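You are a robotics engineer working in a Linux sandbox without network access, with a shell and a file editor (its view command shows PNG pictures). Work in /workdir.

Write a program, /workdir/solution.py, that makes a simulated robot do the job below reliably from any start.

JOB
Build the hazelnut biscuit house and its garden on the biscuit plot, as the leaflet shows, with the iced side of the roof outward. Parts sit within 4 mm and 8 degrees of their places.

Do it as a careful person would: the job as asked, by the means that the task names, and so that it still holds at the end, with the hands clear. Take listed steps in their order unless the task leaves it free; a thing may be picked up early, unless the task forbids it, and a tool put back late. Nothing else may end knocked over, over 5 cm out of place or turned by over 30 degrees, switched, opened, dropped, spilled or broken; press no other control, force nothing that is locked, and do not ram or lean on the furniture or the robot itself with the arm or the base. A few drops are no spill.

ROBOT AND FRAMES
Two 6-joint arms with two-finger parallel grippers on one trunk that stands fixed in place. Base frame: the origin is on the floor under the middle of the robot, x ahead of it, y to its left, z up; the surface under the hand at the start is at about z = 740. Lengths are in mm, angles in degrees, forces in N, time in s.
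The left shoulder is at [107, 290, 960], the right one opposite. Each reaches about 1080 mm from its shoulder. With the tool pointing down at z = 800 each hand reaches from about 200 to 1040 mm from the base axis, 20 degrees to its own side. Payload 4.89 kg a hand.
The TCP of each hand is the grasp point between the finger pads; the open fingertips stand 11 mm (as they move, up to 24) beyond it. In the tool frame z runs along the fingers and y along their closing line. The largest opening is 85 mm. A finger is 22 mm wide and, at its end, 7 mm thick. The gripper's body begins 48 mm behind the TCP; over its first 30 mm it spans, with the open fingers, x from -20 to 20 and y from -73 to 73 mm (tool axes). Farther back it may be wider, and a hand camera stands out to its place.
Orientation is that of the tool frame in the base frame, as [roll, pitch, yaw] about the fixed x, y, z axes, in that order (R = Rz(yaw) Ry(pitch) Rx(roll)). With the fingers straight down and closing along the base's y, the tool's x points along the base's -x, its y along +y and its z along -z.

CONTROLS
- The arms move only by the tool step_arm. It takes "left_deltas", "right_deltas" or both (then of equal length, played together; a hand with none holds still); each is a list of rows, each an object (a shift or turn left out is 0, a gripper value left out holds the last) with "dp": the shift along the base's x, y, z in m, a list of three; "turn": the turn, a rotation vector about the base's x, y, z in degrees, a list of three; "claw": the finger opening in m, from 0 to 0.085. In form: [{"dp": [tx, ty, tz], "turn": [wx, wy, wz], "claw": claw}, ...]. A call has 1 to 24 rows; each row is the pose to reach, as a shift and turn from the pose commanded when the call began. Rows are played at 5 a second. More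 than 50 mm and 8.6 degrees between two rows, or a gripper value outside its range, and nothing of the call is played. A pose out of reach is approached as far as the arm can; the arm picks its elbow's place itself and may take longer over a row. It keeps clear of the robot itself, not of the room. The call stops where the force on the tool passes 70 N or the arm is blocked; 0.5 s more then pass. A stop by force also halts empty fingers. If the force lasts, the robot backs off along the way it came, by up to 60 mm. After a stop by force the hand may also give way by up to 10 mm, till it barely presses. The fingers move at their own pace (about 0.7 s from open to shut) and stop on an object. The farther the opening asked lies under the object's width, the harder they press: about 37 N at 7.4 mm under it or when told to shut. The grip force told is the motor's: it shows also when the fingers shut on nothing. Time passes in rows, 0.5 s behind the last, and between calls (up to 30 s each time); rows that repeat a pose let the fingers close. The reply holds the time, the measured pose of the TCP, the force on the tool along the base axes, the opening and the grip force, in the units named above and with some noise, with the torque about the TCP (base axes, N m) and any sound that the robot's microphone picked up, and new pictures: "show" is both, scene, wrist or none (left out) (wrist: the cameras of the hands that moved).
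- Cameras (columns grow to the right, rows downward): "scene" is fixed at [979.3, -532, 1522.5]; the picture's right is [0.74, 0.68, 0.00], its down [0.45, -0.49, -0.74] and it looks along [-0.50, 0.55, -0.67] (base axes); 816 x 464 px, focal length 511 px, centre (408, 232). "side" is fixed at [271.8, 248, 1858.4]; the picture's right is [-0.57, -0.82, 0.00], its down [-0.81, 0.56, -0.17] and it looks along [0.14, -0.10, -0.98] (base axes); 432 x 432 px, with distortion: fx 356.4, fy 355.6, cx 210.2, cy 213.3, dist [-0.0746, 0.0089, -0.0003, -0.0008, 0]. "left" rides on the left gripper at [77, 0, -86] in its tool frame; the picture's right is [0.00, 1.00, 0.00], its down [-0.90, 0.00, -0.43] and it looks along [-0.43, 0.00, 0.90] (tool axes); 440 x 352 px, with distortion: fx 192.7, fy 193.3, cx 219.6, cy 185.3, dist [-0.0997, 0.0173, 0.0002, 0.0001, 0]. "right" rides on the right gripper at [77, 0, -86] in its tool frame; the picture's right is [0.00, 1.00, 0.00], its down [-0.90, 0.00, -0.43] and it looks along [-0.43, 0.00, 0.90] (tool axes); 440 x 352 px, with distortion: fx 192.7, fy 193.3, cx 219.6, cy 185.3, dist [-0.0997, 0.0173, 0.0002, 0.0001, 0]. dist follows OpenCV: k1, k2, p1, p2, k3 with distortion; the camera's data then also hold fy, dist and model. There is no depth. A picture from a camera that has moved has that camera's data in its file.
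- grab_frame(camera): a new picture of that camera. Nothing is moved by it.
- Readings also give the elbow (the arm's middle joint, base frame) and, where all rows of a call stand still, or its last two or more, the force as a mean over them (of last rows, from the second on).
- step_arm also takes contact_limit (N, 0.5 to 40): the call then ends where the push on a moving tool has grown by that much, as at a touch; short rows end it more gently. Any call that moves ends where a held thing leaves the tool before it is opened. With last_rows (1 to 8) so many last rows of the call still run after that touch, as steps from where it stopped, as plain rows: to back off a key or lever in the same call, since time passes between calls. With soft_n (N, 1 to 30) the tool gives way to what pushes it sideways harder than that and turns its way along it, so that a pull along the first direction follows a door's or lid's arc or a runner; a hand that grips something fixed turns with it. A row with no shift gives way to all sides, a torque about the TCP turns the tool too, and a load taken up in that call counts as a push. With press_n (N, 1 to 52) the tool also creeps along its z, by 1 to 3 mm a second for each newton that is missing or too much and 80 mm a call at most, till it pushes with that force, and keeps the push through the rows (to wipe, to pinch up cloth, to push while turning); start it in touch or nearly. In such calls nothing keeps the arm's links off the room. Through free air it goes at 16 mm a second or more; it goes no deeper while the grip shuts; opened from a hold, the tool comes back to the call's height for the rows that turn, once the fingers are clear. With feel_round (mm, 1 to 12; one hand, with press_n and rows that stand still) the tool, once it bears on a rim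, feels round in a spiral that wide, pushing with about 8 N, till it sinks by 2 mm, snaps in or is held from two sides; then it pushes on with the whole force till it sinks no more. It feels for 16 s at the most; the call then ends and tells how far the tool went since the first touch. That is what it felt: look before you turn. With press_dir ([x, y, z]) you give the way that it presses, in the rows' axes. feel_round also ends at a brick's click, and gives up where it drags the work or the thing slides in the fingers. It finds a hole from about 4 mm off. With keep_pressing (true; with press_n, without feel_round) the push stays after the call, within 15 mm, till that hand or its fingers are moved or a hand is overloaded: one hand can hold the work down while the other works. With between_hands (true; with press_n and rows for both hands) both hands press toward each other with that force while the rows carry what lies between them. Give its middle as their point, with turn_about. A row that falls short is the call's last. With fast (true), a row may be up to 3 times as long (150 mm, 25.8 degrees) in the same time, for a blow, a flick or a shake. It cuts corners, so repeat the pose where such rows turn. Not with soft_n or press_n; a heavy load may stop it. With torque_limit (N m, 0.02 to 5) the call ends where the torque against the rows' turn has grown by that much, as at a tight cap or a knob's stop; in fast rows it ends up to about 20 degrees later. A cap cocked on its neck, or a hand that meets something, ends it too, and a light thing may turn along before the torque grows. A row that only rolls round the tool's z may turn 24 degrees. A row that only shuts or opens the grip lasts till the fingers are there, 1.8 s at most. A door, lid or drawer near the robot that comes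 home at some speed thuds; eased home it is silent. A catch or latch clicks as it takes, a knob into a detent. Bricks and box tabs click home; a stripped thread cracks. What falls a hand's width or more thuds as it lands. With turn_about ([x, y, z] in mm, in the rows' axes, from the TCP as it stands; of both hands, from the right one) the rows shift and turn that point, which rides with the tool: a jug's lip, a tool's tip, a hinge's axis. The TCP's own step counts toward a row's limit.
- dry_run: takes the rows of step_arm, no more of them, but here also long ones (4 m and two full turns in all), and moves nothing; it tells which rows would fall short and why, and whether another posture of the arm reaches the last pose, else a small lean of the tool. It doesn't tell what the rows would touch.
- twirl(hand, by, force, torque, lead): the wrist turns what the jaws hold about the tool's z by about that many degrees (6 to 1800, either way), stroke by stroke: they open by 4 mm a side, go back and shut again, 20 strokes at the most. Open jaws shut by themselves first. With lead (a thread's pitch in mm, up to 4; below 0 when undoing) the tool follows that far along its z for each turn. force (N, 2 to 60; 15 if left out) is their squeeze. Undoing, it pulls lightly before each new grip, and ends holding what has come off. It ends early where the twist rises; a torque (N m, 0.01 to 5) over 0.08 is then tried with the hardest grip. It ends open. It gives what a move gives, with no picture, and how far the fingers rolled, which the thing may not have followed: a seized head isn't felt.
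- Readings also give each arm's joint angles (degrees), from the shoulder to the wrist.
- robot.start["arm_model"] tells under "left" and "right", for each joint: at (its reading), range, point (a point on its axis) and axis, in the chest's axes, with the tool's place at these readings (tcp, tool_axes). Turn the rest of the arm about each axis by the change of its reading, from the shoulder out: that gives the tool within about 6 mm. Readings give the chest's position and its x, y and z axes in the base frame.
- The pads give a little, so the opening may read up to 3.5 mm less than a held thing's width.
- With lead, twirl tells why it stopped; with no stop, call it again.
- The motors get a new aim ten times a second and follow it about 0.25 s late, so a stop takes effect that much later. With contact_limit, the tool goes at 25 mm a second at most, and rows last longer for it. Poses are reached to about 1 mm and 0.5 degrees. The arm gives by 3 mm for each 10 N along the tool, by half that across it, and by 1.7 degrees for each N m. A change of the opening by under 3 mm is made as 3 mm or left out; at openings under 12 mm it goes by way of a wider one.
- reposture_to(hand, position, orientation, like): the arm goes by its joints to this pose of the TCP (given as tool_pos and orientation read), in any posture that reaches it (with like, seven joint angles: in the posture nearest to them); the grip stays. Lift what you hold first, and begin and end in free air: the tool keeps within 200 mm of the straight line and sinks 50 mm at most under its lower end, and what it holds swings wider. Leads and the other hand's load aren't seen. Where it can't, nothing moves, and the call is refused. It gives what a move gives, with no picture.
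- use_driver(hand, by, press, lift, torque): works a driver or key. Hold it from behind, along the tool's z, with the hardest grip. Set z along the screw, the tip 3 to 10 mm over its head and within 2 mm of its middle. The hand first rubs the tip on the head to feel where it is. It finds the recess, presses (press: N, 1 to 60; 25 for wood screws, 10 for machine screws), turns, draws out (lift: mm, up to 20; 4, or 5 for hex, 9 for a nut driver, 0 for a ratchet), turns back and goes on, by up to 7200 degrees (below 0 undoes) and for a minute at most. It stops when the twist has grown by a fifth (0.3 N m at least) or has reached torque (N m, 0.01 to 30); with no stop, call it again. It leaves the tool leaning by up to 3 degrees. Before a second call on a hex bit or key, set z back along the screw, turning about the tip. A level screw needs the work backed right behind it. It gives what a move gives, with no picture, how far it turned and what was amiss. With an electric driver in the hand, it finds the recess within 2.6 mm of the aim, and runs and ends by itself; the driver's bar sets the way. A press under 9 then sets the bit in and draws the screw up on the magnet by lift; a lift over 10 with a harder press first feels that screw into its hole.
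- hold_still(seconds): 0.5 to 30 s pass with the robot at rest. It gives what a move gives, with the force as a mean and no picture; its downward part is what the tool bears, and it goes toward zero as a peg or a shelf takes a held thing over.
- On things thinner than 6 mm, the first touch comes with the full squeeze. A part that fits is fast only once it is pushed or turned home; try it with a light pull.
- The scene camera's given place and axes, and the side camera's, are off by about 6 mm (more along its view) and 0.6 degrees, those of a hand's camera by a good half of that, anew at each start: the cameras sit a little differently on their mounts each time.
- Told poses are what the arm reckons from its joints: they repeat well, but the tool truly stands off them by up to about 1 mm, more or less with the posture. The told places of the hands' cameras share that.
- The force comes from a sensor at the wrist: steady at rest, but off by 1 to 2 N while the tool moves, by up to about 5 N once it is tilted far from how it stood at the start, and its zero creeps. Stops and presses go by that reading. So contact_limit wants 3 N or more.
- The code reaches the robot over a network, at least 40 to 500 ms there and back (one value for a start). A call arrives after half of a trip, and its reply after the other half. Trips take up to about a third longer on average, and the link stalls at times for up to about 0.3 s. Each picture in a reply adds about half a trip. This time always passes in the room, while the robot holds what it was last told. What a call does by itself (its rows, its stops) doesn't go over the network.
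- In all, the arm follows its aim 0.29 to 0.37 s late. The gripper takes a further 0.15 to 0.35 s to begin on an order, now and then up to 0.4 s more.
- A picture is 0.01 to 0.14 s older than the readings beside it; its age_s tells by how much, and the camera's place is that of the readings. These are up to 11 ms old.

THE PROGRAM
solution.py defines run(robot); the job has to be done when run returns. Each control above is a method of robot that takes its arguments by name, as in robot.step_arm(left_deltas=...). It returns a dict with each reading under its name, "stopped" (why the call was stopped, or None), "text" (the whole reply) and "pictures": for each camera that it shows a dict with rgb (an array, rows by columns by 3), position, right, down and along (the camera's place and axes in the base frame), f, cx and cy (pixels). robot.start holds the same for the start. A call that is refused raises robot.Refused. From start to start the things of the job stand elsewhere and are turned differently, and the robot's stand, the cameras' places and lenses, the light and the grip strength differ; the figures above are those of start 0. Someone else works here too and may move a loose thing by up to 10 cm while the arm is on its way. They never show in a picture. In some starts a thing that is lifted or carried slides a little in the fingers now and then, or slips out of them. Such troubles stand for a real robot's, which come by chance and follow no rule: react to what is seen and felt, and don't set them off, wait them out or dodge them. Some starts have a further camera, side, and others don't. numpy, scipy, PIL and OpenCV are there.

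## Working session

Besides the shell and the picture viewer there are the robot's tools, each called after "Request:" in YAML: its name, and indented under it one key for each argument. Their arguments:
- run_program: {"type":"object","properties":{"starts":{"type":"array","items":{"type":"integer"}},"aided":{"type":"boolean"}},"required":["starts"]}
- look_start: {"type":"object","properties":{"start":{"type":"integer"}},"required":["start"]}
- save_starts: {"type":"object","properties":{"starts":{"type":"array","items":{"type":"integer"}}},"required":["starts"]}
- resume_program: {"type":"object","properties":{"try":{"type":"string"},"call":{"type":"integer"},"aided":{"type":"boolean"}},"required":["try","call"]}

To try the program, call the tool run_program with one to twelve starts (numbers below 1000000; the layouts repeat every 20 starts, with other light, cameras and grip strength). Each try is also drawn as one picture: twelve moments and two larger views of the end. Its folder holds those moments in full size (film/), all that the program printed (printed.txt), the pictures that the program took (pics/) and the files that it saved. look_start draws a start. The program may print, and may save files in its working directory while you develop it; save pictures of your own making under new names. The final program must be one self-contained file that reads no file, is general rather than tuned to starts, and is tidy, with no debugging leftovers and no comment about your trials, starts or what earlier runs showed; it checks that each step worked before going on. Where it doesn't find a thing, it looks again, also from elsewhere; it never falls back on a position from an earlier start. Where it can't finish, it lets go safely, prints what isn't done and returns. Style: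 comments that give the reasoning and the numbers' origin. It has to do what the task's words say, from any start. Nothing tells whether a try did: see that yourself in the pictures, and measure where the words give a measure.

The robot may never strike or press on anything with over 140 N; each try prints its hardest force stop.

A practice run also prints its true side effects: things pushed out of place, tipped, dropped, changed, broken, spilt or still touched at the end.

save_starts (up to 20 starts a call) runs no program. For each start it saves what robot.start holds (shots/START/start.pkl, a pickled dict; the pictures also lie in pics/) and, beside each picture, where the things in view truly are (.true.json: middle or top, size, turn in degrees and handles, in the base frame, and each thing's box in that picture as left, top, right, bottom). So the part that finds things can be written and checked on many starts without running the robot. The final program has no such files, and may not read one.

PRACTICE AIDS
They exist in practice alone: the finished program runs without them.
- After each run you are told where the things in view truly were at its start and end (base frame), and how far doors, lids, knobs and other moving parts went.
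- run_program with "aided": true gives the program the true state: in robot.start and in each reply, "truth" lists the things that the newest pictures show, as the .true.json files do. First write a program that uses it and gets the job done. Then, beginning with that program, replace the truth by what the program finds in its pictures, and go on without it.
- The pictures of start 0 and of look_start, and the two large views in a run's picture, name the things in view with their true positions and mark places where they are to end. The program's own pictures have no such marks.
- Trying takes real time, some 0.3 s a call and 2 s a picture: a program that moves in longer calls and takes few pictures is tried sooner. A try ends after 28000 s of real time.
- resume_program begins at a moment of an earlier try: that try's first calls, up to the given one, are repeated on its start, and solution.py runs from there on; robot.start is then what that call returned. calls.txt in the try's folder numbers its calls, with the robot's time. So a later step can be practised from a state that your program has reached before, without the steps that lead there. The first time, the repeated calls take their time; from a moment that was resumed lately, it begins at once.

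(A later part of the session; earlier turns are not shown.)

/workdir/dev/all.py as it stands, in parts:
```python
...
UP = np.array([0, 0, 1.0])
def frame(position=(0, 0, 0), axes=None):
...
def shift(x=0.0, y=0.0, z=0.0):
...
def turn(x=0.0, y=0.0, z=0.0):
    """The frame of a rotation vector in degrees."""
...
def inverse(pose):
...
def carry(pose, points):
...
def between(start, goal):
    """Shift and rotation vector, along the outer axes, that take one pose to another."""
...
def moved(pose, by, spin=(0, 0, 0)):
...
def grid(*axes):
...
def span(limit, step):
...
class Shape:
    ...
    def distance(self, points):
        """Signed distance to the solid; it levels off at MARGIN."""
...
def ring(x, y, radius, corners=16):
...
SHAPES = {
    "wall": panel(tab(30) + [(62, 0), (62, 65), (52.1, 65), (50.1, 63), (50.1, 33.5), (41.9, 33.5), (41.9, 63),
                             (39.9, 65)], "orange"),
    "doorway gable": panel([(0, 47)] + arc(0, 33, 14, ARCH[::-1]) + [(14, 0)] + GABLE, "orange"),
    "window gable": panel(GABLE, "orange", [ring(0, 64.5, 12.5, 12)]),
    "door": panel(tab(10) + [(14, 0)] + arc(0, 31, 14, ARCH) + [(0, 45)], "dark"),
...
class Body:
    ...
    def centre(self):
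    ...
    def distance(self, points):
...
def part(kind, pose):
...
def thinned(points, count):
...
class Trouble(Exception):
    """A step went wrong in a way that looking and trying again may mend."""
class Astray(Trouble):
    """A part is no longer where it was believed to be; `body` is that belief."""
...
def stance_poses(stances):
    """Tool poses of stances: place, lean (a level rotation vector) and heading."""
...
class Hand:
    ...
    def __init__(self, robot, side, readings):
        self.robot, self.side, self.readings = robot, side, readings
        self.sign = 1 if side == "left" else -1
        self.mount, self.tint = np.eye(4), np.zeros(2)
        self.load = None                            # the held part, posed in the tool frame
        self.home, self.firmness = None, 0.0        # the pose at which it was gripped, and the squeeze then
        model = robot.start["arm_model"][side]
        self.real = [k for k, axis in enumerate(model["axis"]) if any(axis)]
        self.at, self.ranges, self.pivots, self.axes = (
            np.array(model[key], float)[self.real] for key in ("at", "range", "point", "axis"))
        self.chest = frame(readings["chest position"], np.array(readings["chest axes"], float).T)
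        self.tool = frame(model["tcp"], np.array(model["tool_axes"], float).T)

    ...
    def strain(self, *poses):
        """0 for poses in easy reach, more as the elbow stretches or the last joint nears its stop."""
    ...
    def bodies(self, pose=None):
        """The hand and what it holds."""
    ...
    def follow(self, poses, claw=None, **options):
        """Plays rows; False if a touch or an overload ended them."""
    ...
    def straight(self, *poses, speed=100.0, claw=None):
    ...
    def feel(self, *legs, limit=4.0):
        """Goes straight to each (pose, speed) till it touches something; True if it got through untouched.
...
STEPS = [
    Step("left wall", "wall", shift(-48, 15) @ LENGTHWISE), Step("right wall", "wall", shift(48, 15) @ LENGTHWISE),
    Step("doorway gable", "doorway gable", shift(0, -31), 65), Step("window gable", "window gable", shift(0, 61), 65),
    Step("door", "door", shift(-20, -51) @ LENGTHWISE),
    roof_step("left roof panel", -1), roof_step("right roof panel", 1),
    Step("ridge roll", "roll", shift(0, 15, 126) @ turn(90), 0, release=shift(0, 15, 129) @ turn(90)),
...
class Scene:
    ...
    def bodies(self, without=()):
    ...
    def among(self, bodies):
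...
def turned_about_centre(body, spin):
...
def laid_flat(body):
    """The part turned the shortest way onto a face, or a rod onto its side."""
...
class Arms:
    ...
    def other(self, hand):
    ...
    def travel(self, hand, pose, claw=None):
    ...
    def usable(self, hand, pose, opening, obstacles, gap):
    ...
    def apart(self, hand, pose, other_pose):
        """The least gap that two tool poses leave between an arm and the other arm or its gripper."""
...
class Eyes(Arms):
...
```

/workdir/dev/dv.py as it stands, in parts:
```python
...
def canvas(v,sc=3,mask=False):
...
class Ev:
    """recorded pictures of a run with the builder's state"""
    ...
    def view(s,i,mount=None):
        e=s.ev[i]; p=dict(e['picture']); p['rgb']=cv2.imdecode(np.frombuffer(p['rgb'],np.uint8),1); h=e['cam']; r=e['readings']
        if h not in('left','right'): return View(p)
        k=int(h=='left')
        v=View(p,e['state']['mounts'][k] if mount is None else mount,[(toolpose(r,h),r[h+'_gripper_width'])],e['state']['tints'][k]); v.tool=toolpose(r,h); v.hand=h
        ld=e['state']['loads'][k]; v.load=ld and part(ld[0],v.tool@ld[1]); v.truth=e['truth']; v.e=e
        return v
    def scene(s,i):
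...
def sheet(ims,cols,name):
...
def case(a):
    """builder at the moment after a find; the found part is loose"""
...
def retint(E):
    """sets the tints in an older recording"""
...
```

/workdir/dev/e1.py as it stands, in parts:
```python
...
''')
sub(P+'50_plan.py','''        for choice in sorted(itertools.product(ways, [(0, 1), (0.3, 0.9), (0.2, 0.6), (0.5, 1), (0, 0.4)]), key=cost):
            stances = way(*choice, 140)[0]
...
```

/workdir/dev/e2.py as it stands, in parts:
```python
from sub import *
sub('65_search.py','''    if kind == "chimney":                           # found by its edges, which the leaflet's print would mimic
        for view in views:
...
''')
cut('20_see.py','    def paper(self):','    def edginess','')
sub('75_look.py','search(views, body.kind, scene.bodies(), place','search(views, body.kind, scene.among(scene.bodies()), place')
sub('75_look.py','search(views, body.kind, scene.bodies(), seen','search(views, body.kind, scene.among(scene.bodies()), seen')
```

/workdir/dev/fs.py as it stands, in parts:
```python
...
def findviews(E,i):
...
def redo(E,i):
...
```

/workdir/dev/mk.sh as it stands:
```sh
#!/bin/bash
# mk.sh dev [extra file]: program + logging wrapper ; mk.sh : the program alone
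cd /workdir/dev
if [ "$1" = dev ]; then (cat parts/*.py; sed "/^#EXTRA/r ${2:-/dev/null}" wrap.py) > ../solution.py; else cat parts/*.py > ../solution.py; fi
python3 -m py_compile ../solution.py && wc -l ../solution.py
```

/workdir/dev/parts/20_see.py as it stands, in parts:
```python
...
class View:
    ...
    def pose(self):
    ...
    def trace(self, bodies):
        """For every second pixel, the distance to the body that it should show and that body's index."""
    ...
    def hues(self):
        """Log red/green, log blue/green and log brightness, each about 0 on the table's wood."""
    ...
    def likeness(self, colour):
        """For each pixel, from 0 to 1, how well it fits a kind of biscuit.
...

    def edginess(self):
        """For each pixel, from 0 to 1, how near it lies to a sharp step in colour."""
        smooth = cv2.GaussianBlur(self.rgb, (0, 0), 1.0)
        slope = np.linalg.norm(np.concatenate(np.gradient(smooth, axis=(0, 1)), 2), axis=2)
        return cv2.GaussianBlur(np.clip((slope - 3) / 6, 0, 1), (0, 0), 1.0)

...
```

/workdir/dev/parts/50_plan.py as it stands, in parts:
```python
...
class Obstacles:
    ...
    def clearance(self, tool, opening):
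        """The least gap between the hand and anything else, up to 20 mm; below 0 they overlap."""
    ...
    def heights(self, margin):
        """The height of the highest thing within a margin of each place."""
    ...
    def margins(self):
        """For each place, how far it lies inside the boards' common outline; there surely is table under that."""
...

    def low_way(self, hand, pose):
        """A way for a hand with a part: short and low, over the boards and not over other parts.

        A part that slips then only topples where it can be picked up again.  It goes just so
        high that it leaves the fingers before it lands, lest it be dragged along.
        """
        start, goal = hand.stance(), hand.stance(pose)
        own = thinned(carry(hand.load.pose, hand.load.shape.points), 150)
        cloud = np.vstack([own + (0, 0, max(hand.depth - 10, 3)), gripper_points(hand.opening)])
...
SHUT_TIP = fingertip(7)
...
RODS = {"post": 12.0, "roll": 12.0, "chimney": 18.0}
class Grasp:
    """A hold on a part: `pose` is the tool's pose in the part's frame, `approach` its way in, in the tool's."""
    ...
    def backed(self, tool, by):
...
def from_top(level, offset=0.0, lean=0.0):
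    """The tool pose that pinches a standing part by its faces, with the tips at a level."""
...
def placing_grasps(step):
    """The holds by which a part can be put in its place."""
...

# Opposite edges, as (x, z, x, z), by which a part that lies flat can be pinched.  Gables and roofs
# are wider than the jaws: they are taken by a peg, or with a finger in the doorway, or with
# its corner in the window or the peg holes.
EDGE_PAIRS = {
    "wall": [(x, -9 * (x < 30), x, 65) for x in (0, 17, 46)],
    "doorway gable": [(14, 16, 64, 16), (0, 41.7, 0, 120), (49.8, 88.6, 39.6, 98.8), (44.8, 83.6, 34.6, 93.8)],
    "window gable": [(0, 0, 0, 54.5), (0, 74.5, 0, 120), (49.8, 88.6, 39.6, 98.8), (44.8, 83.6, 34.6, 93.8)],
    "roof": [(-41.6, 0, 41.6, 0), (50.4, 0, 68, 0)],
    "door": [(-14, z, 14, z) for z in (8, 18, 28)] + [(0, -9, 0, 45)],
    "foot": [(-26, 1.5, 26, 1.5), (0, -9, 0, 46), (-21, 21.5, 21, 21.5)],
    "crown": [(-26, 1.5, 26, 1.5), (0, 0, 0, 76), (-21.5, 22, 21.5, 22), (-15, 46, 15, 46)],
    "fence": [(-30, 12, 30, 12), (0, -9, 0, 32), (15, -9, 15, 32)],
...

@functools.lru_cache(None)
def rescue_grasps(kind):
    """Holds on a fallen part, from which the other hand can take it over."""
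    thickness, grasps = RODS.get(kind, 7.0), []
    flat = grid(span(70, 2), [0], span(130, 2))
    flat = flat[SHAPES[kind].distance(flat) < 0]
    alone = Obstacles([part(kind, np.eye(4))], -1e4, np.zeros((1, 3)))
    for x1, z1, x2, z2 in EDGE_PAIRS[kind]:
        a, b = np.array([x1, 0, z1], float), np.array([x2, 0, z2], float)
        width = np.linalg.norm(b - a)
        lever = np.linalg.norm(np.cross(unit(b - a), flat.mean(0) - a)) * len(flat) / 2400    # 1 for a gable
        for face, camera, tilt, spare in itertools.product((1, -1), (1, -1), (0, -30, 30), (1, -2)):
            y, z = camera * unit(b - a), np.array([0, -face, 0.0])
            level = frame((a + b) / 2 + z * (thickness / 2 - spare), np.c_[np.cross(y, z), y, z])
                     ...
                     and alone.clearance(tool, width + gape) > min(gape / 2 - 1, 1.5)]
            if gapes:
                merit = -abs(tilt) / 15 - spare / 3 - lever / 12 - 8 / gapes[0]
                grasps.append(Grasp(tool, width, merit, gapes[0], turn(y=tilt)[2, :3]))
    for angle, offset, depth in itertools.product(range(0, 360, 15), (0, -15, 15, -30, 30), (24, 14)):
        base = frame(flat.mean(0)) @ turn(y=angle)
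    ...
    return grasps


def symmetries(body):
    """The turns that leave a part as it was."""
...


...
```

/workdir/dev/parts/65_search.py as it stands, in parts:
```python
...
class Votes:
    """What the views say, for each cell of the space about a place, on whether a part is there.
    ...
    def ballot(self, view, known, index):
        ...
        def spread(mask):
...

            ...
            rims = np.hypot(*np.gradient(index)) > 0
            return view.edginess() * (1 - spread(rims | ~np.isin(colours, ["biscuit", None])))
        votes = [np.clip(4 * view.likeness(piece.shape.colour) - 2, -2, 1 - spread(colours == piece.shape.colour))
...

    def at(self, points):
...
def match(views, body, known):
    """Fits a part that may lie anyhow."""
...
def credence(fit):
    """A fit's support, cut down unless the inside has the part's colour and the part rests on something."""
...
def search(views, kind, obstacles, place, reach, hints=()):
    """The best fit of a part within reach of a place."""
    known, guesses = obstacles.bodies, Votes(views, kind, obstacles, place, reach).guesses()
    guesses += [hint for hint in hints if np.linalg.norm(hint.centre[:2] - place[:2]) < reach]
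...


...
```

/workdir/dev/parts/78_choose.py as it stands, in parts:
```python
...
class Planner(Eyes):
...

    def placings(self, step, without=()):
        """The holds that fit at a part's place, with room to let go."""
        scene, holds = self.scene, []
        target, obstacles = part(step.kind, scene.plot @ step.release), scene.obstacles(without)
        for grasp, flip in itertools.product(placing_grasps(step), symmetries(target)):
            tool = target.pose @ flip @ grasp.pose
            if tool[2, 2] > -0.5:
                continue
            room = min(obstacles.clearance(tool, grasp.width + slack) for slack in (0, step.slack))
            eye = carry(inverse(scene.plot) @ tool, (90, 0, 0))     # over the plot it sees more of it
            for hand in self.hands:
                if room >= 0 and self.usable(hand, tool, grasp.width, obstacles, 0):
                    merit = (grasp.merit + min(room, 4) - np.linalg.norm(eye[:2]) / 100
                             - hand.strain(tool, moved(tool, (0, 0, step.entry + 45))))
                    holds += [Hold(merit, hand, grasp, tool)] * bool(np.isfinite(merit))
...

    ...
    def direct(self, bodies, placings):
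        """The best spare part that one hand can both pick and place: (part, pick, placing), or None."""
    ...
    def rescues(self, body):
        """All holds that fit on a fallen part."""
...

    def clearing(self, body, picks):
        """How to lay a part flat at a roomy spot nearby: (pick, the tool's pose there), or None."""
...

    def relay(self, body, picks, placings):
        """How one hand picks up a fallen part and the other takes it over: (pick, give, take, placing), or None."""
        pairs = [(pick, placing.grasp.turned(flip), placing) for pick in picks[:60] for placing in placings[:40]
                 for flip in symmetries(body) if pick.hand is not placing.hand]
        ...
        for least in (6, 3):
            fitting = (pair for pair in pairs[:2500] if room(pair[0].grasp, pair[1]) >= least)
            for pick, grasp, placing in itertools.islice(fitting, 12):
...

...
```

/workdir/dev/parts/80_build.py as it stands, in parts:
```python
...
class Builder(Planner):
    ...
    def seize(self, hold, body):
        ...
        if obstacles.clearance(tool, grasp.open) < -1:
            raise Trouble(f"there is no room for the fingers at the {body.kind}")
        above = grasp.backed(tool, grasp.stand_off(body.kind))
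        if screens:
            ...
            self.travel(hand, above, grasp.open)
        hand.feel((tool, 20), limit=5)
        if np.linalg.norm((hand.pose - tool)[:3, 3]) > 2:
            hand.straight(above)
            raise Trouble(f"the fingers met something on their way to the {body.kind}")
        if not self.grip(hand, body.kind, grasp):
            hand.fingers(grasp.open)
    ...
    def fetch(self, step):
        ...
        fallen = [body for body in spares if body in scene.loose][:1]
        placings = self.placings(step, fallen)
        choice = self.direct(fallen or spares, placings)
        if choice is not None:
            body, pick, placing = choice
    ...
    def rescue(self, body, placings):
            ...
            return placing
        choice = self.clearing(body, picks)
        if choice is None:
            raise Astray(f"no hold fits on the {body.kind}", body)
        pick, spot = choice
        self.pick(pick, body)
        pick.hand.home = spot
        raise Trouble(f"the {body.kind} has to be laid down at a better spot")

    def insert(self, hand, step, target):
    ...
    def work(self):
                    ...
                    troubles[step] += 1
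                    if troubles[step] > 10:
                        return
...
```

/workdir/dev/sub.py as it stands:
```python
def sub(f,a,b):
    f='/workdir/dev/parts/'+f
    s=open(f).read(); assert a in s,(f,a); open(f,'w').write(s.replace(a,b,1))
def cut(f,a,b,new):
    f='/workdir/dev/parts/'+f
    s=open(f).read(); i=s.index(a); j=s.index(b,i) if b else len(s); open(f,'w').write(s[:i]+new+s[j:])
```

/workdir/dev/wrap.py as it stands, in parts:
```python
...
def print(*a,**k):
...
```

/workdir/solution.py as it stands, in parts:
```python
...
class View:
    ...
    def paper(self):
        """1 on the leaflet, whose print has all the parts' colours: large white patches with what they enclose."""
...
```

```bash
cd /workdir/dev; python3 - <<'E'
from dv import *
for r in ('022_start5','022_start13','022_start4','022_start11','024_start103','024_start106','024_start107','024_start110'):
    E=retint(Ev(r)); js=[j for j,e in enumerate(E.ev) if ('survey_rack' in e['by'] or 'calibrate' in e['by'] or (e['step']=='chimney' and 'seize' in e['by'])) and e['cam']=='right'][6:12]+[j for j,e in enumerate(E.ev) if 'work' in e['by'][:2] and 'look_about' in e['by'] and 'find' not in e['by']][:5]
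    C=[];W=[];P=[]
    for j in js:
        v=E.view(j); B=E.scene(j).bodies(); d,idx=v.trace(B); H=np.stack(v.hues(),-1)[::2,::2]; ok=v.clear[::2,::2]>0
        k=np.array([b.kind for b in B]+['none'])[idx]
        m=cv2.erode(np.uint8(k=='chimney'),np.ones((3,3)))>0; C.append(H[m&ok]); P.append(H[(k=='plot')&ok]); W.append(H[(k=='rack')&ok])
    f=lambda X:' '.join('%s[%.2f %.2f %.2f]'%(n,*np.percentile(np.vstack(X)[:,i],(10,50,90))) for i,n in enumerate('rbl'))
    print(r[9:],len(np.vstack(C)),f(C),'| plot b %.2f l %.2f'%tuple(np.median(np.vstack(P),0)[1:]))
E
```

```text
5 2136 r[-0.15 -0.10 -0.01] b[0.00 0.05 0.11] l[-0.12 0.17 0.22] | plot b -0.14 l -0.03
13 971 r[-0.12 -0.03 -0.00] b[0.01 0.05 0.15] l[-0.17 -0.00 0.18] | plot b -0.12 l -0.08
4 731 r[-0.13 -0.04 -0.02] b[0.02 0.06 0.15] l[-0.15 0.03 0.19] | plot b -0.11 l -0.11
11 1420 r[-0.18 -0.07 -0.01] b[0.01 0.05 0.21] l[-0.20 0.07 0.22] | plot b -0.13 l -0.12
103 1387 r[-0.14 -0.03 0.00] b[-0.01 0.05 0.14] l[-0.35 0.03 0.22] | plot b -0.13 l -0.11
106 1493 r[-0.12 -0.06 -0.01] b[0.00 0.05 0.13] l[-0.15 0.11 0.31] | plot b -0.14 l -0.09
107 1377 r[-0.10 -0.05 -0.00] b[0.00 0.05 0.20] l[-0.13 0.04 0.26] | plot b -0.14 l -0.14
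110 1499 r[-0.13 -0.04 -0.00] b[0.01 0.04 0.17] l[-0.15 0.06 0.25] | plot b -0.14 l -0.13
```

```bash
cd /workdir/dev; cat > e3.py <<'E'
from sub import *
sub('20_see.py','    def edginess','''    def paper(self):
        """1 on large white patches, such as the leaflet, and on what they enclose."""
        _, blue, light = self.hues()
        white = cv2.dilate(np.uint8((blue > 0.11) & (light > -0.6) & (self.clear > 0)), np.ones((5, 5)))
        mask = np.zeros_like(self.clear)
        for patch in cv2.findContours(white, cv2.RETR_EXTERNAL, cv2.CHAIN_APPROX_SIMPLE)[0]:
            if min(cv2.minAreaRect(patch)[1]) > 40:     # twice as wide as the chimney in a close view
                cv2.fillPoly(mask, [patch], 1)
        return mask

    def edginess''')
sub('65_search.py','''    known, guesses = obstacles''','''    if kind == "chimney":                           # it is found by its edges, and the leaflet's rim would do as well
        for view in views:
            view.clear *= 1 - view.paper()
    known, guesses = obstacles''')
sub('65_search.py','''            return view.edginess() * (1 - spread(rims | ~np.isin(colours, ["biscuit", None])))''','''            return (view.edginess() * cv2.dilate(view.likeness("pale"), np.ones((5, 5)))
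                    * (1 - spread(rims | ~np.isin(colours, ["biscuit", None]))))''')
E
python3 e3.py; cat > t.py <<'E'
from fs import *
for r,I in (('022_start5',(302,308,314,320,340,355)),('022_start13',(184,198)),('022_start4',(161,))):
    E=retint(Ev(r))
    for i in I:
        vs,b,known,s=redo(E,i); print(r[9:],i,s,b.centre.round(),b.pose[2,:3].round(1))
E=retint(Ev('022_start5')); j,vs=findviews(E,302); sc=E.scene(j); lost=sc.lost[-1]; known=sc.bodies(); vs=vs[:4]
for v in vs: v.clear*=1-v.paper()
V=Votes(vs,'chimney',sc.among(known),lost.centre[:2],170); G=V.guesses()
for g in G+[lost.at(shift(*a,-37)@lost.pose) for a in ((5,-45),)]:
    f=match(vs,g,known); print(g.centre.round(),g.pose[2,:3].round(1),'%.2f %.2f %.0f'%(f.support,credence(f),f.seen))
E
python3 t.py
```

```text
5 302 chimney c1 0.78 c 0.82/0.82/342 d1 1 dold 124 z824 [ 768. -156.  824.] [-0.  0.  1.]
5 308 chimney c1 0.45 c 0.37/0.37/284 d1 0 dold 146 z824 [ 740. -152.  824.] [-0.  -0.3  1. ]
5 314 chimney c1 0.83 c 0.78/0.78/458 d1 0 dold 123 z825 [ 768. -156.  825.] [ 0.  0. -1.]
5 320 chimney c1 0.84 c 0.79/0.79/458 d1 1 dold 123 z825 [ 768. -156.  825.] [ 0.  0. -1.]
5 340 chimney c1 0.66 c 0.77/0.77/728 d1 11 dold 1 z768 [ 765. -217.  768.] [-0.  1.  0.]
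5 355 chimney c1 0.89 c 0.80/0.80/723 d1 2 dold 1 z768 [ 765. -219.  768.] [ 0.  1. -0.]
13 184 chimney c1 0.95 c 0.87/0.87/326 d1 0 dold 177 z750 [ 771. -306.  750.] [ 0.2 -1.  -0. ]
13 198 chimney c1 0.47 c 0.45/0.45/75 d1 2 dold 6 z750 [ 806. -133.  750.] [-0.2 -1.  -0. ]
4 161 chimney c1 0.86 c 0.87/0.87/418 d1 0 dold 10 z814 [ 512. -194.  814.] [-0.  0.  1.]
[ 767. -157.  825.] [-0. -0.  1.] 0.84 0.84 196
[ 954. -198.  986.] [-0.1  0.   1. ] 0.61 0.00 19
[ 769. -152.  826.] [ 0.  -0.1  1. ] 0.53 0.53 212
[ 848. -214.  984.] [ 0. -0.  1.] 0.60 0.00 27
[ 769. -157.  847.] [-0. -0.  1.] 0.66 0.00 227
[ 754. -201.  981.] [-0. -0.  1.] 0.48 0.00 105
[ 790. -155.  825.] [-0. -0.  1.] 0.41 0.41 201
```

```bash
cd /workdir/dev; cat > e4.py <<'E'
from sub import *
cut('50_plan.py','# Opposite edges, as','    "roof": [(-41.6','''# Opposite edges, as (x, z, x, z), by which a part that lies flat can be pinched.  Gables and roofs
# are wider than the jaws: they are taken with a finger in the doorway, or with its corner in the
# window or the peg holes.  On the firs' slanting edges the 22 mm wide pads bear on the branch tips.
EDGE_PAIRS = {
    "wall": [(x, -9 * (x < 30), x, 65) for x in (0, 17, 46)],
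    "doorway gable": [(14, 16, 64, 16), (0, 41.7, 0, 120)],
    "window gable": [(0, 0, 0, 54.5), (0, 74.5, 0, 120)],
''')
sub('50_plan.py','(-21, 21.5, 21, 21.5)]','(-21, 24, 21, 24)]')
sub('50_plan.py','(-21.5, 22, 21.5, 22), (-15, 46, 15, 46)]','(-21.5, 25, 21.5, 25), (-15, 49, 15, 49)]')
sub('50_plan.py','''            if gapes:
                merit = -abs(tilt) / 15 - spare / 3 - lever / 12 - 8 / gapes[0]
                grasps.append(Grasp(tool, width, merit, gapes[0], turn(y=tilt)[2, :3]))
''','''            for gape in gapes[:1] + [gape for gape in gapes[1:] if gape == 6.5]:
                merit = -abs(tilt) / 15 - spare / 3 - lever / 12 - 8 / gape
                grasps.append(Grasp(tool, width, merit, gape, turn(y=tilt)[2, :3]))
''')
sub('50_plan.py','''    def low_way(self''','''    def crowding(self, points):
        """For each set of points of a flat part: the level that it would lie at, and how badly it would lie."""
        cells = self.cells(points)
        under = self.heights(0)[cells]
        level = under.max(1)
        hemmed = sum(np.minimum(self.heights(margin)[cells].max(1) - level, 25) for margin in (16, 35)) / 2
        return level, (hemmed + level - np.percentile(under, 35, axis=1) + (level - self.table) / 10
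                       + 100 * (self.margins()[cells] == 0).mean(1))

    def low_way(self''')
cut('78_choose.py','    def clearing(self','    def relay(self','''    def roomy_poses(self, body, offsets, headings):
        """Poses of a part laid flat at some offsets, the roomiest first and at least 25 mm apart."""
        obstacles, options, kept = self.scene.obstacles([body]), [], []
        for heading in headings:
            flat = turned_about_centre(laid_flat(body), (0, 0, heading))
            levels, costs = obstacles.crowding(carry(flat.pose, thinned(body.shape.core, 150)) + offsets[:, None])
            lifts = levels - carry(flat.pose, body.shape.points)[:, 2].min()
            costs = costs + np.linalg.norm(offsets, axis=1) / 30 + abs(heading) / 45
            options += [(costs[k], moved(flat.pose, offsets[k] + UP * lifts[k])) for k in np.argsort(costs)[:150]]
        for _, pose in sorted(options, key=lambda option: option[0]):
            if all(np.linalg.norm(np.hstack(between(pose, other))) > 25 for other in kept):
                kept.append(pose)
        return kept

    def would_serve(self, body, pose, placings):
        """Whether a fallen part could be passed from hand to hand if it lay at another pose."""
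        actual, body.pose = body.pose, pose
        choice = self.relay(body, self.rescues(body), placings)
        body.pose = actual
        return choice is not None

    def clearing(self, body, picks, placings):
        """How to lay a cramped part down at a better spot: (pick, the tool's pose there), or None."""
        obstacles = self.scene.obstacles([body])
        for pose in self.roomy_poses(body, grid(span(300, 10), span(300, 10), [0]), (0, -45, 45, -90, 90))[:20]:
            for pick in picks[:20]:
                tool = pose @ pick.grasp.pose
                if self.usable(pick.hand, tool, pick.grasp.open, obstacles, 0) and pick.hand.strain(tool) < 4:
                    if self.would_serve(body, pose, placings):
                        return pick, tool
                    break
        return None

    def sliding(self, body, placings):
        """How shut fingers can press on a part and slide it to a better spot: (hand, tool, shift), or None."""
        obstacles, everything = self.scene.obstacles([body]), self.scene.obstacles()
        core, rim = (carry(body.pose, thinned(points, 150)) for points in (body.shape.core, body.shape.points))
        offsets = np.array([(x, y, 0) for radius in (20, 45, 75, 110) for x, y in ring(0, 0, radius, 24)])
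        swept = rim + UP + offsets[:, None, None] * np.linspace(0, 1, 20)[:, None, None]
        gaps = np.min([other.distance(swept).min(2) for other in obstacles.bodies], 0)
        offsets = offsets[gaps.min(1) > np.minimum(gaps[:, 0], 0) - 1]
        poses = self.roomy_poses(body, offsets, (0,))[:10] if len(offsets) else []
        spots = core[np.argsort(np.linalg.norm(core - core.mean(0), axis=1))[np.array([0, 1, 3, 6]) * len(core) // 10]]
        leans = [(0, 0)] + ring(0, 0, 25, 8) + ring(0, 0, 45, 8)
        for pose in sorted(poses, key=lambda pose: not self.would_serve(body, pose, placings)):
            by = (body.at(pose).centre - body.centre) * (1, 1, 0)
            for lean, spot, heading, hand in itertools.product(leans, spots, (0, 45, -45, 90, -90), self.hands):
                tool = stance_poses([*spot, *lean, heading])[0] @ shift(z=-SHUT_TIP - 6)
                if (all(self.usable(hand, moved(tool, by * share), 0, obstacles, 1) for share in (0, 0.3, 0.6, 1))
                        and everything.clearance(tool @ shift(z=-12), 0) > 0 and hand.strain(tool) < 4):
                    return hand, tool, by
        return None

''')
sub('80_build.py','''        choice = self.clearing(body, picks)
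        if choice is None:
            raise Astray(f"no hold fits on the {body.kind}", body)
        pick, spot = choice
        self.pick(pick, body)
        pick.hand.home = spot
        raise Trouble(f"the {body.kind} has to be laid down at a better spot")
''','''        choice = self.clearing(body, picks, placings)
        if choice is not None:
            pick, spot = choice
            self.pick(pick, body)
            pick.hand.home = spot
            raise Trouble(f"the {body.kind} has to be laid down at a better spot")
        choice = self.sliding(body, placings)
        if choice is not None:
            self.slide(body, *choice)
        raise Astray(f"no hold fits on the {body.kind} as it lay", body)

    def slide(self, body, hand, tool, by):
        """Presses lightly on a part with shut fingers and draws it along; rubber grips it better than the table."""
        self.travel(hand, tool @ shift(z=-25), 0)
        hand.feel((tool @ shift(z=-5), 20), (tool @ shift(z=10), 8), limit=3)
        start, rows = hand.pose, int(np.linalg.norm(by) / 6) + 1
        hand.follow([moved(start, by * k / rows) for k in range(rows + 1)], press_n=4, press_dir=[0, 0, -1])
        body.pose = moved(body.pose, (hand.pose - start)[:3, 3] * (1, 1, 0))
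        hand.straight(moved(hand.pose, UP * 30), speed=60)
''')
sub('80_build.py','''        hand.feel((tool, 20), limit=5)
        if np.linalg.norm((hand.pose - tool)[:3, 3]) > 2:
            hand.straight(above)
            raise Trouble(f"the fingers met something on their way to the {body.kind}")
''','''        for aside in (0, 1, -1, 2, -2, 3.2, -3.2) if body in scene.loose else (0,):
            goal = tool @ shift(y=aside)            # a finger may land on the rim of a hole or a gap
            hand.feel((grasp.backed(goal, 9), 20), (goal, 10 if body in scene.loose else 20), limit=4)
            if np.linalg.norm((hand.pose - goal)[:3, 3]) < 2:
                break
            hand.straight(above, speed=40)
        else:
            raise Trouble(f"the fingers met something on their way to the {body.kind}")
''')
sub('80_build.py','''            raise Trouble(f"there is no room for the fingers at the {body.kind}")
''','''            why = f"there is no room for the fingers at the {body.kind}"
            raise Trouble(why) if entry is None else Astray(why, body)
''')
E
python3 e4.py; cat > cs.py <<'E'
# cs.py case... : offline plan for found parts
from dv import *
CASES='s11:33 s11:79 s11:105 s11:174 s11:210 s11:325 s11:404 s12:53 s12:155 s12:410 s12:443 s12:492 s12:577 s12:687 s13:27 s13:66 s13:284 s13:317 s13:336 s13:402 s2:51 s2:65 s2:187 s2:211 s2:268 s2:300 s2:780 s4:240 s4:296 s4:312 s4:437 s5:27 s5:199 s5:340 s5:395 s6:58 s6:106 s6:241 s6:260 s6:445 s9:63 s9:171 s9:218'.split()
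A=sys.argv[1:]
if A in(['0'],['1']): A=['022'+c for c in CASES[int(A[0])::2]]
for a in A:
    E,b,body,step=case(a); t=time.time()
    pl=b.placings(step,[body]); r='direct' if b.direct([body],pl) else None; n=''
    if not r:
        picks=b.rescues(body); n=len(picks); c=b.relay(body,picks,pl)
        if c: g=c[0].grasp; r='relay w%.0f/%.0f/%.1f'%(g.width,g.open-g.width,g.approach[0])
        else:
            c=b.clearing(body,picks,pl); r='clear w%.0f to %s'%(c[0].grasp.width,(c[1]-c[0].tool)[:3,3].round()) if c else None
            if not r:
                c=b.sliding(body,pl); r='slide %s z%.1f'%(c[2][:2].round(),c[1][2,2]) if c else 'NONE'
    print(a[3:],body.kind,'z%.0f y%.1f'%(body.centre[2],abs(body.pose[2,1])),len(pl),n,r,'%.0fs'%(time.time()-t),flush=True)
E
(python3 cs.py 0 > cs0.out 2>&1 &); timeout 570 python3 cs.py 1 > cs1.out 2>&1; sleep 5; cat cs0.out cs1.out | sort -V | paste - - | cut -c1-200
```

```text
s2:51 window gable z788 y0.8 36 24 slide [ 42. -17.] z-1.0 17s	s2:65 window gable z764 y1.0 36 0 slide [20.  3.] z-1.0 10s
s2:187 door z764 y1.0 16 80 relay w28/14/0.0 3s	s2:211 foot z788 y0.0 16  direct 0s
s2:268 foot z753 y1.0 24 80 clear w55 to [ -0. -31.  11.] 9s	s2:300 crown z799 y0.0 24 0 NONE 63s
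s2:780 fence z781 y0.0 24  direct 1s	s4:240 crown z761 y1.0 24 16 relay w52/14/0.5 2s
s4:296 foot z766 y1.0 0 64 slide [ 67. -87.] z-1.0 85s	s4:312 foot z753 y0.9 0 64 slide [-74.  10.] z-1.0 73s
s4:437 post z764 y1.0 20 16 relay w12/6/0.5 7s	s5:27 wall z761 y1.0 108 8 relay w65/14/0.5 1s
s5:199 door z763 y0.9 16 16 clear w54 to [-107.   30.  -20.] 7s	s5:340 chimney z768 y1.0 48 332 relay w18/14/0.0 6s
s5:395 foot z762 y1.0 24 8 relay w52/14/-0.5 1s	s6:58 doorway gable z763 y1.0 36 48 relay w50/14/0.0 1s
s6:106 roof z761 y1.0 4 30 relay w18/2/-0.5 1s	s6:241 fence z744 y1.0 16 72 relay w60/6/0.0 2s
s6:260 fence z766 y1.0 12 0 slide [ -6. -45.] z-1.0 24s	s6:445 post z796 y0.0 48  direct 2s
s9:63 door z744 y1.0 16 32 clear w54 to [30.  0. 20.] 8s	s9:171 roof z762 y1.0 4 30 relay w18/2/0.5 1s
s9:218 foot z788 y0.0 18  direct 1s	s11:33 wall z758 y1.0 108 90 relay w74/10/0.0 4s
s11:79 roof z758 y1.0 4 32 relay w83/2/0.5 1s	s11:105 roof z761 y1.0 4 16 relay w83/2/-0.5 1s
s11:174 foot z749 y1.0 18 40 relay w42/6/0.0 2s	s11:210 crown z756 y1.0 24 0 slide [  6. -45.] z-1.0 14s
s11:325 fence z750 y1.0 24 72 relay w60/14/0.0 3s	s11:404 post z749 y1.0 34 40 relay w12/6/0.0 5s
s12:53 doorway gable z809 y0.5 36 8 slide [ 42. 102.] z-0.9 24s	s12:155 window gable z760 y1.0 36 16 clear w46 to [128. 248.  -6.] 5s
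s12:410 door z774 y0.1 60 200 relay w7/14/0.0 6s	s12:443 foot z788 y0.0 24  direct 1s
s12:492 crown z806 y0.0 20  direct 1s	s12:577 crown z804 y0.0 24  direct 0s
s12:687 fence z758 y1.0 24 0 slide [ 8. 18.] z-1.0 14s	s13:27 wall z789 y0.3 108 172 relay w7/14/0.0 5s
s13:66 door z744 y1.0 16 8 clear w54 to [ 10. -30.  20.] 8s	s13:284 crown z752 y0.8 24 16 clear w76 to [-110.  -29.   13.] 7s
s13:317 crown z761 y1.0 14 16 relay w52/14/-0.5 1s	s13:336 fence z749 y1.0 24 40 relay w60/6/0.0 2s
s13:402 fence z744 y1.0 24 0 slide [20.  3.] z-1.0 6s	
```

```bash
cd /workdir/dev; cat > rs.py <<'E'
# rs.py case [n steps] : builds a program that goes on from a recorded picture
import sys,base64,zlib,os
from dv import *
r,i=sys.argv[1].split(':'); i=int(i); r=r.replace('s','_start'); E=retint(Ev(r)); e=E.ev[i]; n=int(sys.argv[2]) if len(sys.argv)>2 else 1
blob=base64.b85encode(zlib.compress(pickle.dumps(dict(state=e['state'],step=e['step'],readings=e['readings'],model=E.start['arm_model'])))).decode()
open('ex_resume.py','w').write('''import base64,zlib
SAVED=pickle.loads(zlib.decompress(base64.b85decode(%r)))
_init=Arms.__init__
def init(b,robot):
    robot.start={**SAVED['readings'],**robot.start,'arm_model':SAVED['model']}; _init(b,robot)
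Arms.__init__=init
def survey(b):
    st=SAVED['state']; sc=b.scene; sc.plot=st['plot']; sc.racks=list(st['racks'])
    sc.built={[x for x in STEPS if x.name==k][0]:v for k,v in st['built'].items()}
    sc.packed=[[part(*x) for x in p] for p in st['packed']]; sc.loose=[Body(x[0],SHAPES[x[0].replace('junk ','')],x[1]) for x in st['loose']]; sc.lost=[part(*x) for x in st['lost']][:1]
    for h,m,t,l in zip(b.hands,st['mounts'],st['tints'],st['loads']): h.mount=m; h.tint=t; h.load=l and part(*l); h.home=h.pose
    k=[x.name for x in STEPS].index(SAVED['step']); STEPS[:]=[x for j,x in enumerate(STEPS) if x in sc.built or k<=j<k+%d]; STATE['step']=SAVED['step']
Eyes.survey=survey
'''%(blob,n))
os.system('./mk.sh dev ex_resume.py'); print(r,'call',e['call'])
E
sed -i 's/if troubles\[step\] > 10/if troubles[step] > 8/' parts/80_build.py; python3 rs.py 022s2:51
```

```text
2365 ../solution.py
022_start2 call 143
```

Request:
resume_program:
  try: "022_start2"
  call: 143
  aided: true

```text
start 2: the program ran to its end; ended at 1176 s after 312 calls; force stops 0; side effects: none; picture: runs/025_start2/film.png
truly, at the start (base frame, mm): biscuit plot middle [635.0, -74.0, 750.0], turned 90.0 degrees; biscuit wall middle [469.0, -351.0, 785.0], turned -89.0 degrees; window gable middle [724.0, -347.0, 808.0], turned -89.0 degrees; roof panel middle [622.0, -349.0, 796.0], turned 68.0 degrees; fir tree foot middle [675.0, 285.0, 775.0], turned -90.0 degrees; fir tree crown middle [726.0, 285.0, 786.0], turned -90.0 degrees; gate post middle [522.0, 315.0, 776.0], turned -90.0 degrees; biscuit wall middle [520.0, -350.0, 785.0], turned -89.0 degrees; doorway gable middle [673.0, -348.0, 808.0], turned -89.0 degrees; roof panel middle [571.0, -349.0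, 796.0], turned 68.0 degrees; fir tree foot middle [675.0, 185.0, 775.0], turned -90.0 degrees; fir tree crown middle [726.0, 185.0, 786.0], turned -90.0 degrees; gate post middle [471.0, 315.0, 776.0], turned -90.0 degrees; biscuit fence middle [624.0, 285.0, 768.0], turned -90.0 degrees; biscuit fence middle [624.0, 185.0, 768.0], turned -90.0 degrees; biscuit fence middle [573.0, 285.0, 768.0], turned -90.0 degrees
truly, at the end (base frame, mm): biscuit plot middle [635.0, -74.0, 750.0], turned 90.0 degrees; biscuit wall middle [619.0, -121.0, 788.0], turned -1.0 degrees; window gable middle [666.0, -304.0, 788.0], turned -89.0 degrees; roof panel middle [618.0, -349.0, 796.0], turned -179.0 degrees; fir tree foot middle [675.0, 285.0, 775.0], turned -90.0 degrees; fir tree crown middle [726.0, 285.0, 786.0], turned -90.0 degrees; gate post middle [522.0, 315.0, 776.0], turned -90.0 degrees; biscuit wall middle [621.0, -25.0, 788.0], turned -1.0 degrees; doorway gable middle [665.0, -74.0, 820.0], turned -91.0 degrees; roof panel middle [572.0, -350.0, 796.0], turned 60.0 degrees; fir tree foot middle [675.0, 185.0, 775.0], turned -90.0 degrees; fir tree crown middle [726.0, 185.0, 786.0], turned -90.0 degrees; gate post middle [471.0, 315.0, 776.0], turned -90.0 degrees; biscuit fence middle [624.0, 285.0, 768.0], turned -90.0 degrees; biscuit fence middle [624.0, 185.0, 768.0], turned -90.0 degrees; biscuit fence middle [573.0, 285.0, 768.0], turned -90.0 degrees
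Not done: window gable.
```

```bash
cd /workdir/dev; python3 notes.py '025*' | cut -c1-700; grep -E "slide|press" ../runs/025_start2/log.txt | sed -E 's/\[ +/[/g; s/ +/ /g' | cut -c1-200 | head -8; cat > fg.py <<'E'
# fg.py run i... : pictures with the found part
from dv import *
E=retint(Ev(sys.argv[1])); ims=[]
for i in map(int,sys.argv[2:]):
    v=E.view(i); im=canvas(v,1); cv2.putText(im,str(i),(3,14),0,.5,(0,0,255),1); ims.append(im[:270,30:410])
sheet(ims,3,'a')
E
python3 fg.py 025_start2 1 11 21
```

```text
025_start2 F9(z788 y0.8 e1)
376 window gable: R0 Rr54.5/-0.5,+ Rr54.5/0.5, R0 Rr54.5/-0.5, R0+++ NOHOLD as it lay F19(z788 y0.8 e1) R0 Rr54.5/-0.5,+ Rr54.5/0.5, Rr54.5/-0.5,++ Rr54.5/0.5, R0 Rr54.5/-0.5, Rr54.5/0.5, NOHOLD as it lay F29(z788 y0.8 e1) R0 Rr54.5/0.5, Rr54.5/-0.5,++++ Rr54.5/0.5, R0 Rr54.5/-0.5, Rr54.5/0.5, NOHOLD as it lay F39(z788 y0.8 e1) R0 Rr54.5/0.5, Rr54.5/-0.5,++++ Rr54.5/0.5, R0 Rr54.5/-0.5, Rr54.5/0.5, NOHOLD as it lay F49(z788 y0.8 e1) R0 Rr54.5/-0.5,+ Rr54.5/0.5, Rr54.5/-0.5,++ Rr54.5/0.5, R0 Rr54.5/-0.5, Rr54.5/0.5, NOHOLD as it lay F59(z788 y0.8 e1) R0 Rr54.5/-0.5,+ Rr54.5/0.5, Rr54.5/-0.5,++ Rr54.5/0.5, R0 Rr54.5/-0.5, Rr54.5/0.5, NOHOLD as it lay F69(z788 y0.8 e1) R0 Rr54.5/0.5, Rr54.5/-0.
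 422.4 #29 r slide/feel/follow 15 dp [0.25 0.23 -34.61] {'contact_limit': 3} -> [672.9 -308.5 812.2] [-179.9 0.1 -180. ] F [-0.2 0.2 1.6] w 0.0 16.8 stopped in row 11 (right hand): the force on the to
 425.3 #30 r rescue/slide/follow 9 dp [35.7 -27.39 0. ] {'press_n': 4, 'press_dir': [0, 0, -1]} -> [709.4 -335.8 808.7] [-179.9 0.1 -180. ] F [-0.4 0. 1. ] w 0.0 16.1 
 514.9 #65 r slide/feel/follow 16 dp [0.06 -0.58 -35.53] {'contact_limit': 3} -> [674.9 -300. 812.8] [-180. 0.1 180. ] F [0.4 -0.1 1.5] w 0.0 17.3 stopped in row 11 (right hand): the force on the tool
 517.8 #66 r rescue/slide/follow 9 dp [41.57 -17.22 0. ] {'press_n': 4, 'press_dir': [0, 0, -1]} -> [716.2 -317.4 803.7] [-180. 0.1 180. ] F [-0.6 -0.1 0.5] w 0.0 16.9 
 608.6 #102 r slide/feel/follow 15 dp [0.01 -0.13 -34.68] {'contact_limit': 3} -> [675. -310.4 811.8] [179.9 0. 179.9] F [-0.3 1.1 1.5] w 0.0 16.6 stopped in row 11 (right hand): the force on the tool
 611.5 #103 r rescue/slide/follow 9 dp [41.57 17.22 0. ] {'press_n': 4, 'press_dir': [0, 0, -1]} -> [716.4 -293.1 801.4] [179.9 0. 179.9] F [-0.5 0.4 0.1] w 0.0 16.6 
 701.7 #139 r slide/feel/follow 16 dp [0.06 -0.05 -35.07] {'contact_limit': 3} -> [674.5 -310.7 811.8] [180. -0.1 179.6] F [-0.4 0.3 0.6] w 0.0 16.6 stopped in row 11 (right hand): the force on the to
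 704.8 #140 r rescue/slide/follow 9 dp [41.57 17.22 0. ] {'press_n': 4, 'press_dir': [0, 0, -1]} -> [716.1 -293.7 802.6] [180. -0.1 179.6] F [-0.5 0. 0. ] w 0.0 17.2 
```

View /workdir/v/a.png

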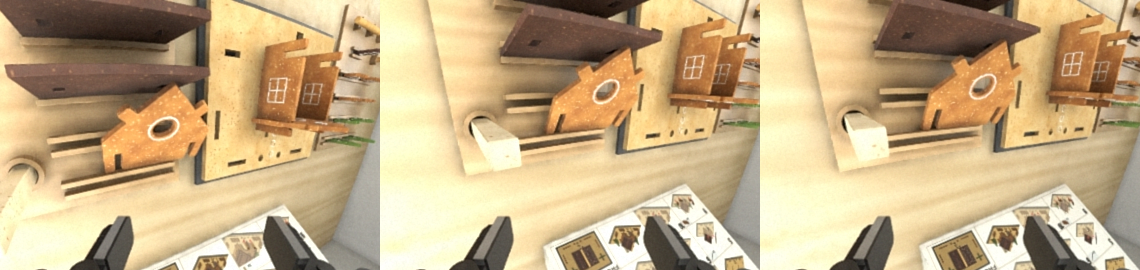

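```bash
cd /workdir/dev; cat > e5.py <<'E'
from sub import *
sub('50_plan.py','''    thickness, grasps = RODS.get(kind, 7.0), []
    flat = grid(span(70, 2), [0], span(130, 2))
    flat = flat[SHAPES[kind].distance(flat) < 0]
''','''    thickness, flat, grasps = RODS.get(kind, 7.0), midplane(kind), []
''')
cut('50_plan.py','    for angle, offset, depth in itertools.product(range(0, 360, 15)','def symmetries','''    return grasps + face_pinches(kind)


''')
sub('50_plan.py','''@functools.lru_cache(None)
def rescue_grasps''','''def midplane(kind):
    """Points 2 mm apart in a part's x-z plane."""
    flat = grid(span(70, 2), [0], span(130, 2))
    return flat[SHAPES[kind].distance(flat) < 0]


@functools.lru_cache(None)
def face_pinches(kind):
    """Holds by the faces from all round, for a part that leans or overhangs."""
    flat, grasps = midplane(kind), []
    for angle, offset, depth in itertools.product(range(0, 360, 15), (0, -15, 15, -30, 30), (24, 14)):
        base = frame(flat.mean(0)) @ turn(y=angle)
        x, _, z = carry(inverse(base), flat).T
        z = z[abs(x - offset) < 11]
        if len(z) and 4 * np.sum(z > z.max() - depth) > 150:            # square millimetres between the pads
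            grasps += [Grasp(base @ from_top(z.max() - depth, offset) @ turn(z=flip), RODS.get(kind, 7.0),
                             depth / 10 - abs(offset) / 12 - 2) for flip in (0, 180)]
    return grasps


@functools.lru_cache(None)
def rescue_grasps''')
sub('78_choose.py','''    def placings(self, step, without=()):
        """The holds that fit at a part's place, with room to let go."""
        scene, holds = self.scene, []
        target, obstacles = part(step.kind, scene.plot @ step.release), scene.obstacles(without)
        for grasp, flip in itertools.product(placing_grasps(step), symmetries(target)):
''','''    def placings(self, step, grasps, without=()):
        """The holds, of those given, that fit at a part's place with room to let go."""
        scene, holds = self.scene, []
        target, obstacles = part(step.kind, scene.plot @ step.release), scene.obstacles(without)
        for grasp, flip in itertools.product(grasps, symmetries(target)):
''')
sub('78_choose.py','''            room = min(obstacles.clearance(tool, grasp.width + slack) for slack in (0, step.slack))
''','''            room = min(obstacles.clearance(tool @ shift(z=-back), grasp.width + slack)
                       for back, slack in ((0, 0), (0, step.slack), (30, step.slack)))
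''')
sub('78_choose.py','''                    merit = (grasp.merit + min(room, 4) - np.linalg.norm(eye[:2]) / 100
''','''                    merit = (grasp.merit + min(room, 4) - np.linalg.norm(eye[:2]) / 100 - 12 * tool[:3, 2] @ out
''')
sub('78_choose.py','''        scene, holds = self.scene, []
        target''','''        scene, holds, out = self.scene, [], self.scene.plot[:3, :3] @ step.release[:3, 2]
        target''')
sub('78_choose.py','''        gaps = np.min([other.distance(swept).min(2) for other in obstacles.bodies], 0)
        offsets = offsets[gaps.min(1) > np.minimum(gaps[:, 0], 0) - 1]
''','''        gaps = np.array([other.distance(swept).min(2) for other in obstacles.bodies])
        offsets = offsets[(gaps > np.minimum(gaps[..., :1], 0) - 0.8).all((0, 2))]
''')
sub('78_choose.py','for placing in placings[:40]','for placing in placings[:150]')
sub('78_choose.py','pairs[:2500]','pairs[:4000]')
sub('80_build.py','''        placings = self.placings(step, fallen)
        choice = self.direct(fallen or spares, placings)
''','''        placings = self.placings(step, placing_grasps(step), fallen)
        if fallen and step.kind not in RODS:        # as it lies, it may have to be taken at a slant
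            placings += [hold._replace(merit=hold.merit - 8)
                         for hold in self.placings(step, face_pinches(step.kind), fallen)]
        choice = self.direct(fallen or spares, placings)
''')
E
python3 e5.py; grep -n "12 \* tool" parts/78_choose.py
```

```text
29:                    merit = (grasp.merit + min(room, 4) - np.linalg.norm(eye[:2]) / 100 - 12 * tool[:3, 2] @ out
```

```bash
cd /workdir/dev; cat > e6.py <<'E'
from sub import *
sub('80_build.py','''        placings = self.placings(step, placing_grasps(step), fallen)
        if fallen and step.kind not in RODS:        # as it lies, it may have to be taken at a slant
            placings += [hold._replace(merit=hold.merit - 8)
                         for hold in self.placings(step, face_pinches(step.kind), fallen)]
''','''        placings = self.placings(step, fallen)
''')
cut('78_choose.py','    def placings(self','        for grasp, flip in itertools.product(grasps, symmetries(target))','''    def placings(self, step, fallen=()):
        """The holds that fit at a part's place, with room to let go."""
        scene, holds, grasps = self.scene, [], placing_grasps(step)
        if fallen and step.kind not in RODS:        # as it lies, it may have to be taken at a slant
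            grasps += [Grasp(pinch.pose, pinch.width, pinch.merit - 8) for pinch in face_pinches(step.kind)]
        target, obstacles = part(step.kind, scene.plot @ step.release), scene.obstacles(fallen)
''')
sub('78_choose.py','''                    merit = (grasp.merit + min(room, 4) - np.linalg.norm(eye[:2]) / 100 - 12 * tool[:3, 2] @ out
                             - hand.strain''','''                    merit = (grasp.merit + min(room, 4) - np.linalg.norm(eye[:2]) / 100
                             - 12 * tool[:3, 2] @ target.pose[:3, 2] * (step.kind != "roll")
                             - hand.strain''')
sub('78_choose.py',''' * (step.kind != "roll")''','')
E
python3 e6.py; python3 cs.py 022s2:51 022s12:53 022s2:65 022s13:284 022s5:199 022s13:27 022s2:268 022s11:210;  python3 rs.py 022s2:65
```

```text
s2:51 window gable z788 y0.8 460  direct 7s
s12:53 doorway gable z809 y0.5 442  direct 7s
s2:65 window gable z764 y1.0 460 0 slide [20.  3.] z-1.0 18s
s13:284 crown z752 y0.8 168 16 relay w76/6/-0.5 8s
s5:199 door z763 y0.9 160 16 relay w54/14/0.5 11s
s13:27 wall z789 y0.3 622  direct 9s
s2:268 foot z753 y1.0 164 80 relay w55/14/0.0 15s
s11:210 crown z756 y1.0 136 0 slide [  6. -45.] z-1.0 18s
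2380 ../solution.py
022_start2 call 195
```

Request:
resume_program:
  try: "022_start2"
  call: 195
  aided: true

```text
start 2: the program ran to its end; ended at 747 s after 119 calls; force stops 0; side effects: none; picture: runs/026_start2/film.png
truly, at the start (base frame, mm): biscuit plot middle [635.0, -74.0, 750.0], turned 90.0 degrees; biscuit wall middle [469.0, -351.0, 785.0], turned -89.0 degrees; window gable middle [724.0, -347.0, 808.0], turned -89.0 degrees; roof panel middle [622.0, -349.0, 796.0], turned 68.0 degrees; fir tree foot middle [675.0, 285.0, 775.0], turned -90.0 degrees; fir tree crown middle [726.0, 285.0, 786.0], turned -90.0 degrees; gate post middle [522.0, 315.0, 776.0], turned -90.0 degrees; biscuit wall middle [520.0, -350.0, 785.0], turned -89.0 degrees; doorway gable middle [673.0, -348.0, 808.0], turned -89.0 degrees; roof panel middle [571.0, -349.0, 796.0], turned 68.0 degrees; fir tree foot middle [675.0, 185.0, 775.0], turned -90.0 degrees; fir tree crown middle [726.0, 185.0, 786.0], turned -90.0 degrees; gate post middle [471.0, 315.0, 776.0], turned -90.0 degrees; biscuit fence middle [624.0, 285.0, 768.0], turned -90.0 degrees; biscuit fence middle [624.0, 185.0, 768.0], turned -90.0 degrees; biscuit fence middle [573.0, 285.0, 768.0], turned -90.0 degrees
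truly, at the end (base frame, mm): biscuit plot middle [635.0, -74.0, 750.0], turned 90.0 degrees; biscuit wall middle [619.0, -122.0, 788.0], turned 0.0 degrees; window gable middle [574.0, -74.0, 820.0], turned -91.0 degrees; roof panel middle [626.0, -351.0, 796.0], turned 178.0 degrees; fir tree foot middle [675.0, 285.0, 775.0], turned -90.0 degrees; fir tree crown middle [726.0, 285.0, 786.0], turned -90.0 degrees; gate post middle [522.0, 315.0, 776.0], turned -90.0 degrees; biscuit wall middle [621.0, -26.0, 788.0], turned 0.0 degrees; doorway gable middle [665.0, -74.0, 820.0], turned -91.0 degrees; roof panel middle [580.0, -350.0, 796.0], turned 54.0 degrees; fir tree foot middle [675.0, 185.0, 775.0], turned -90.0 degrees; fir tree crown middle [726.0, 185.0, 786.0], turned -90.0 degrees; gate post middle [471.0, 315.0, 776.0], turned -90.0 degrees; biscuit fence middle [624.0, 285.0, 768.0], turned -90.0 degrees; biscuit fence middle [624.0, 185.0, 768.0], turned -90.0 degrees; biscuit fence middle [573.0, 285.0, 768.0], turned -90.0 degrees
The house and its garden are built.
```

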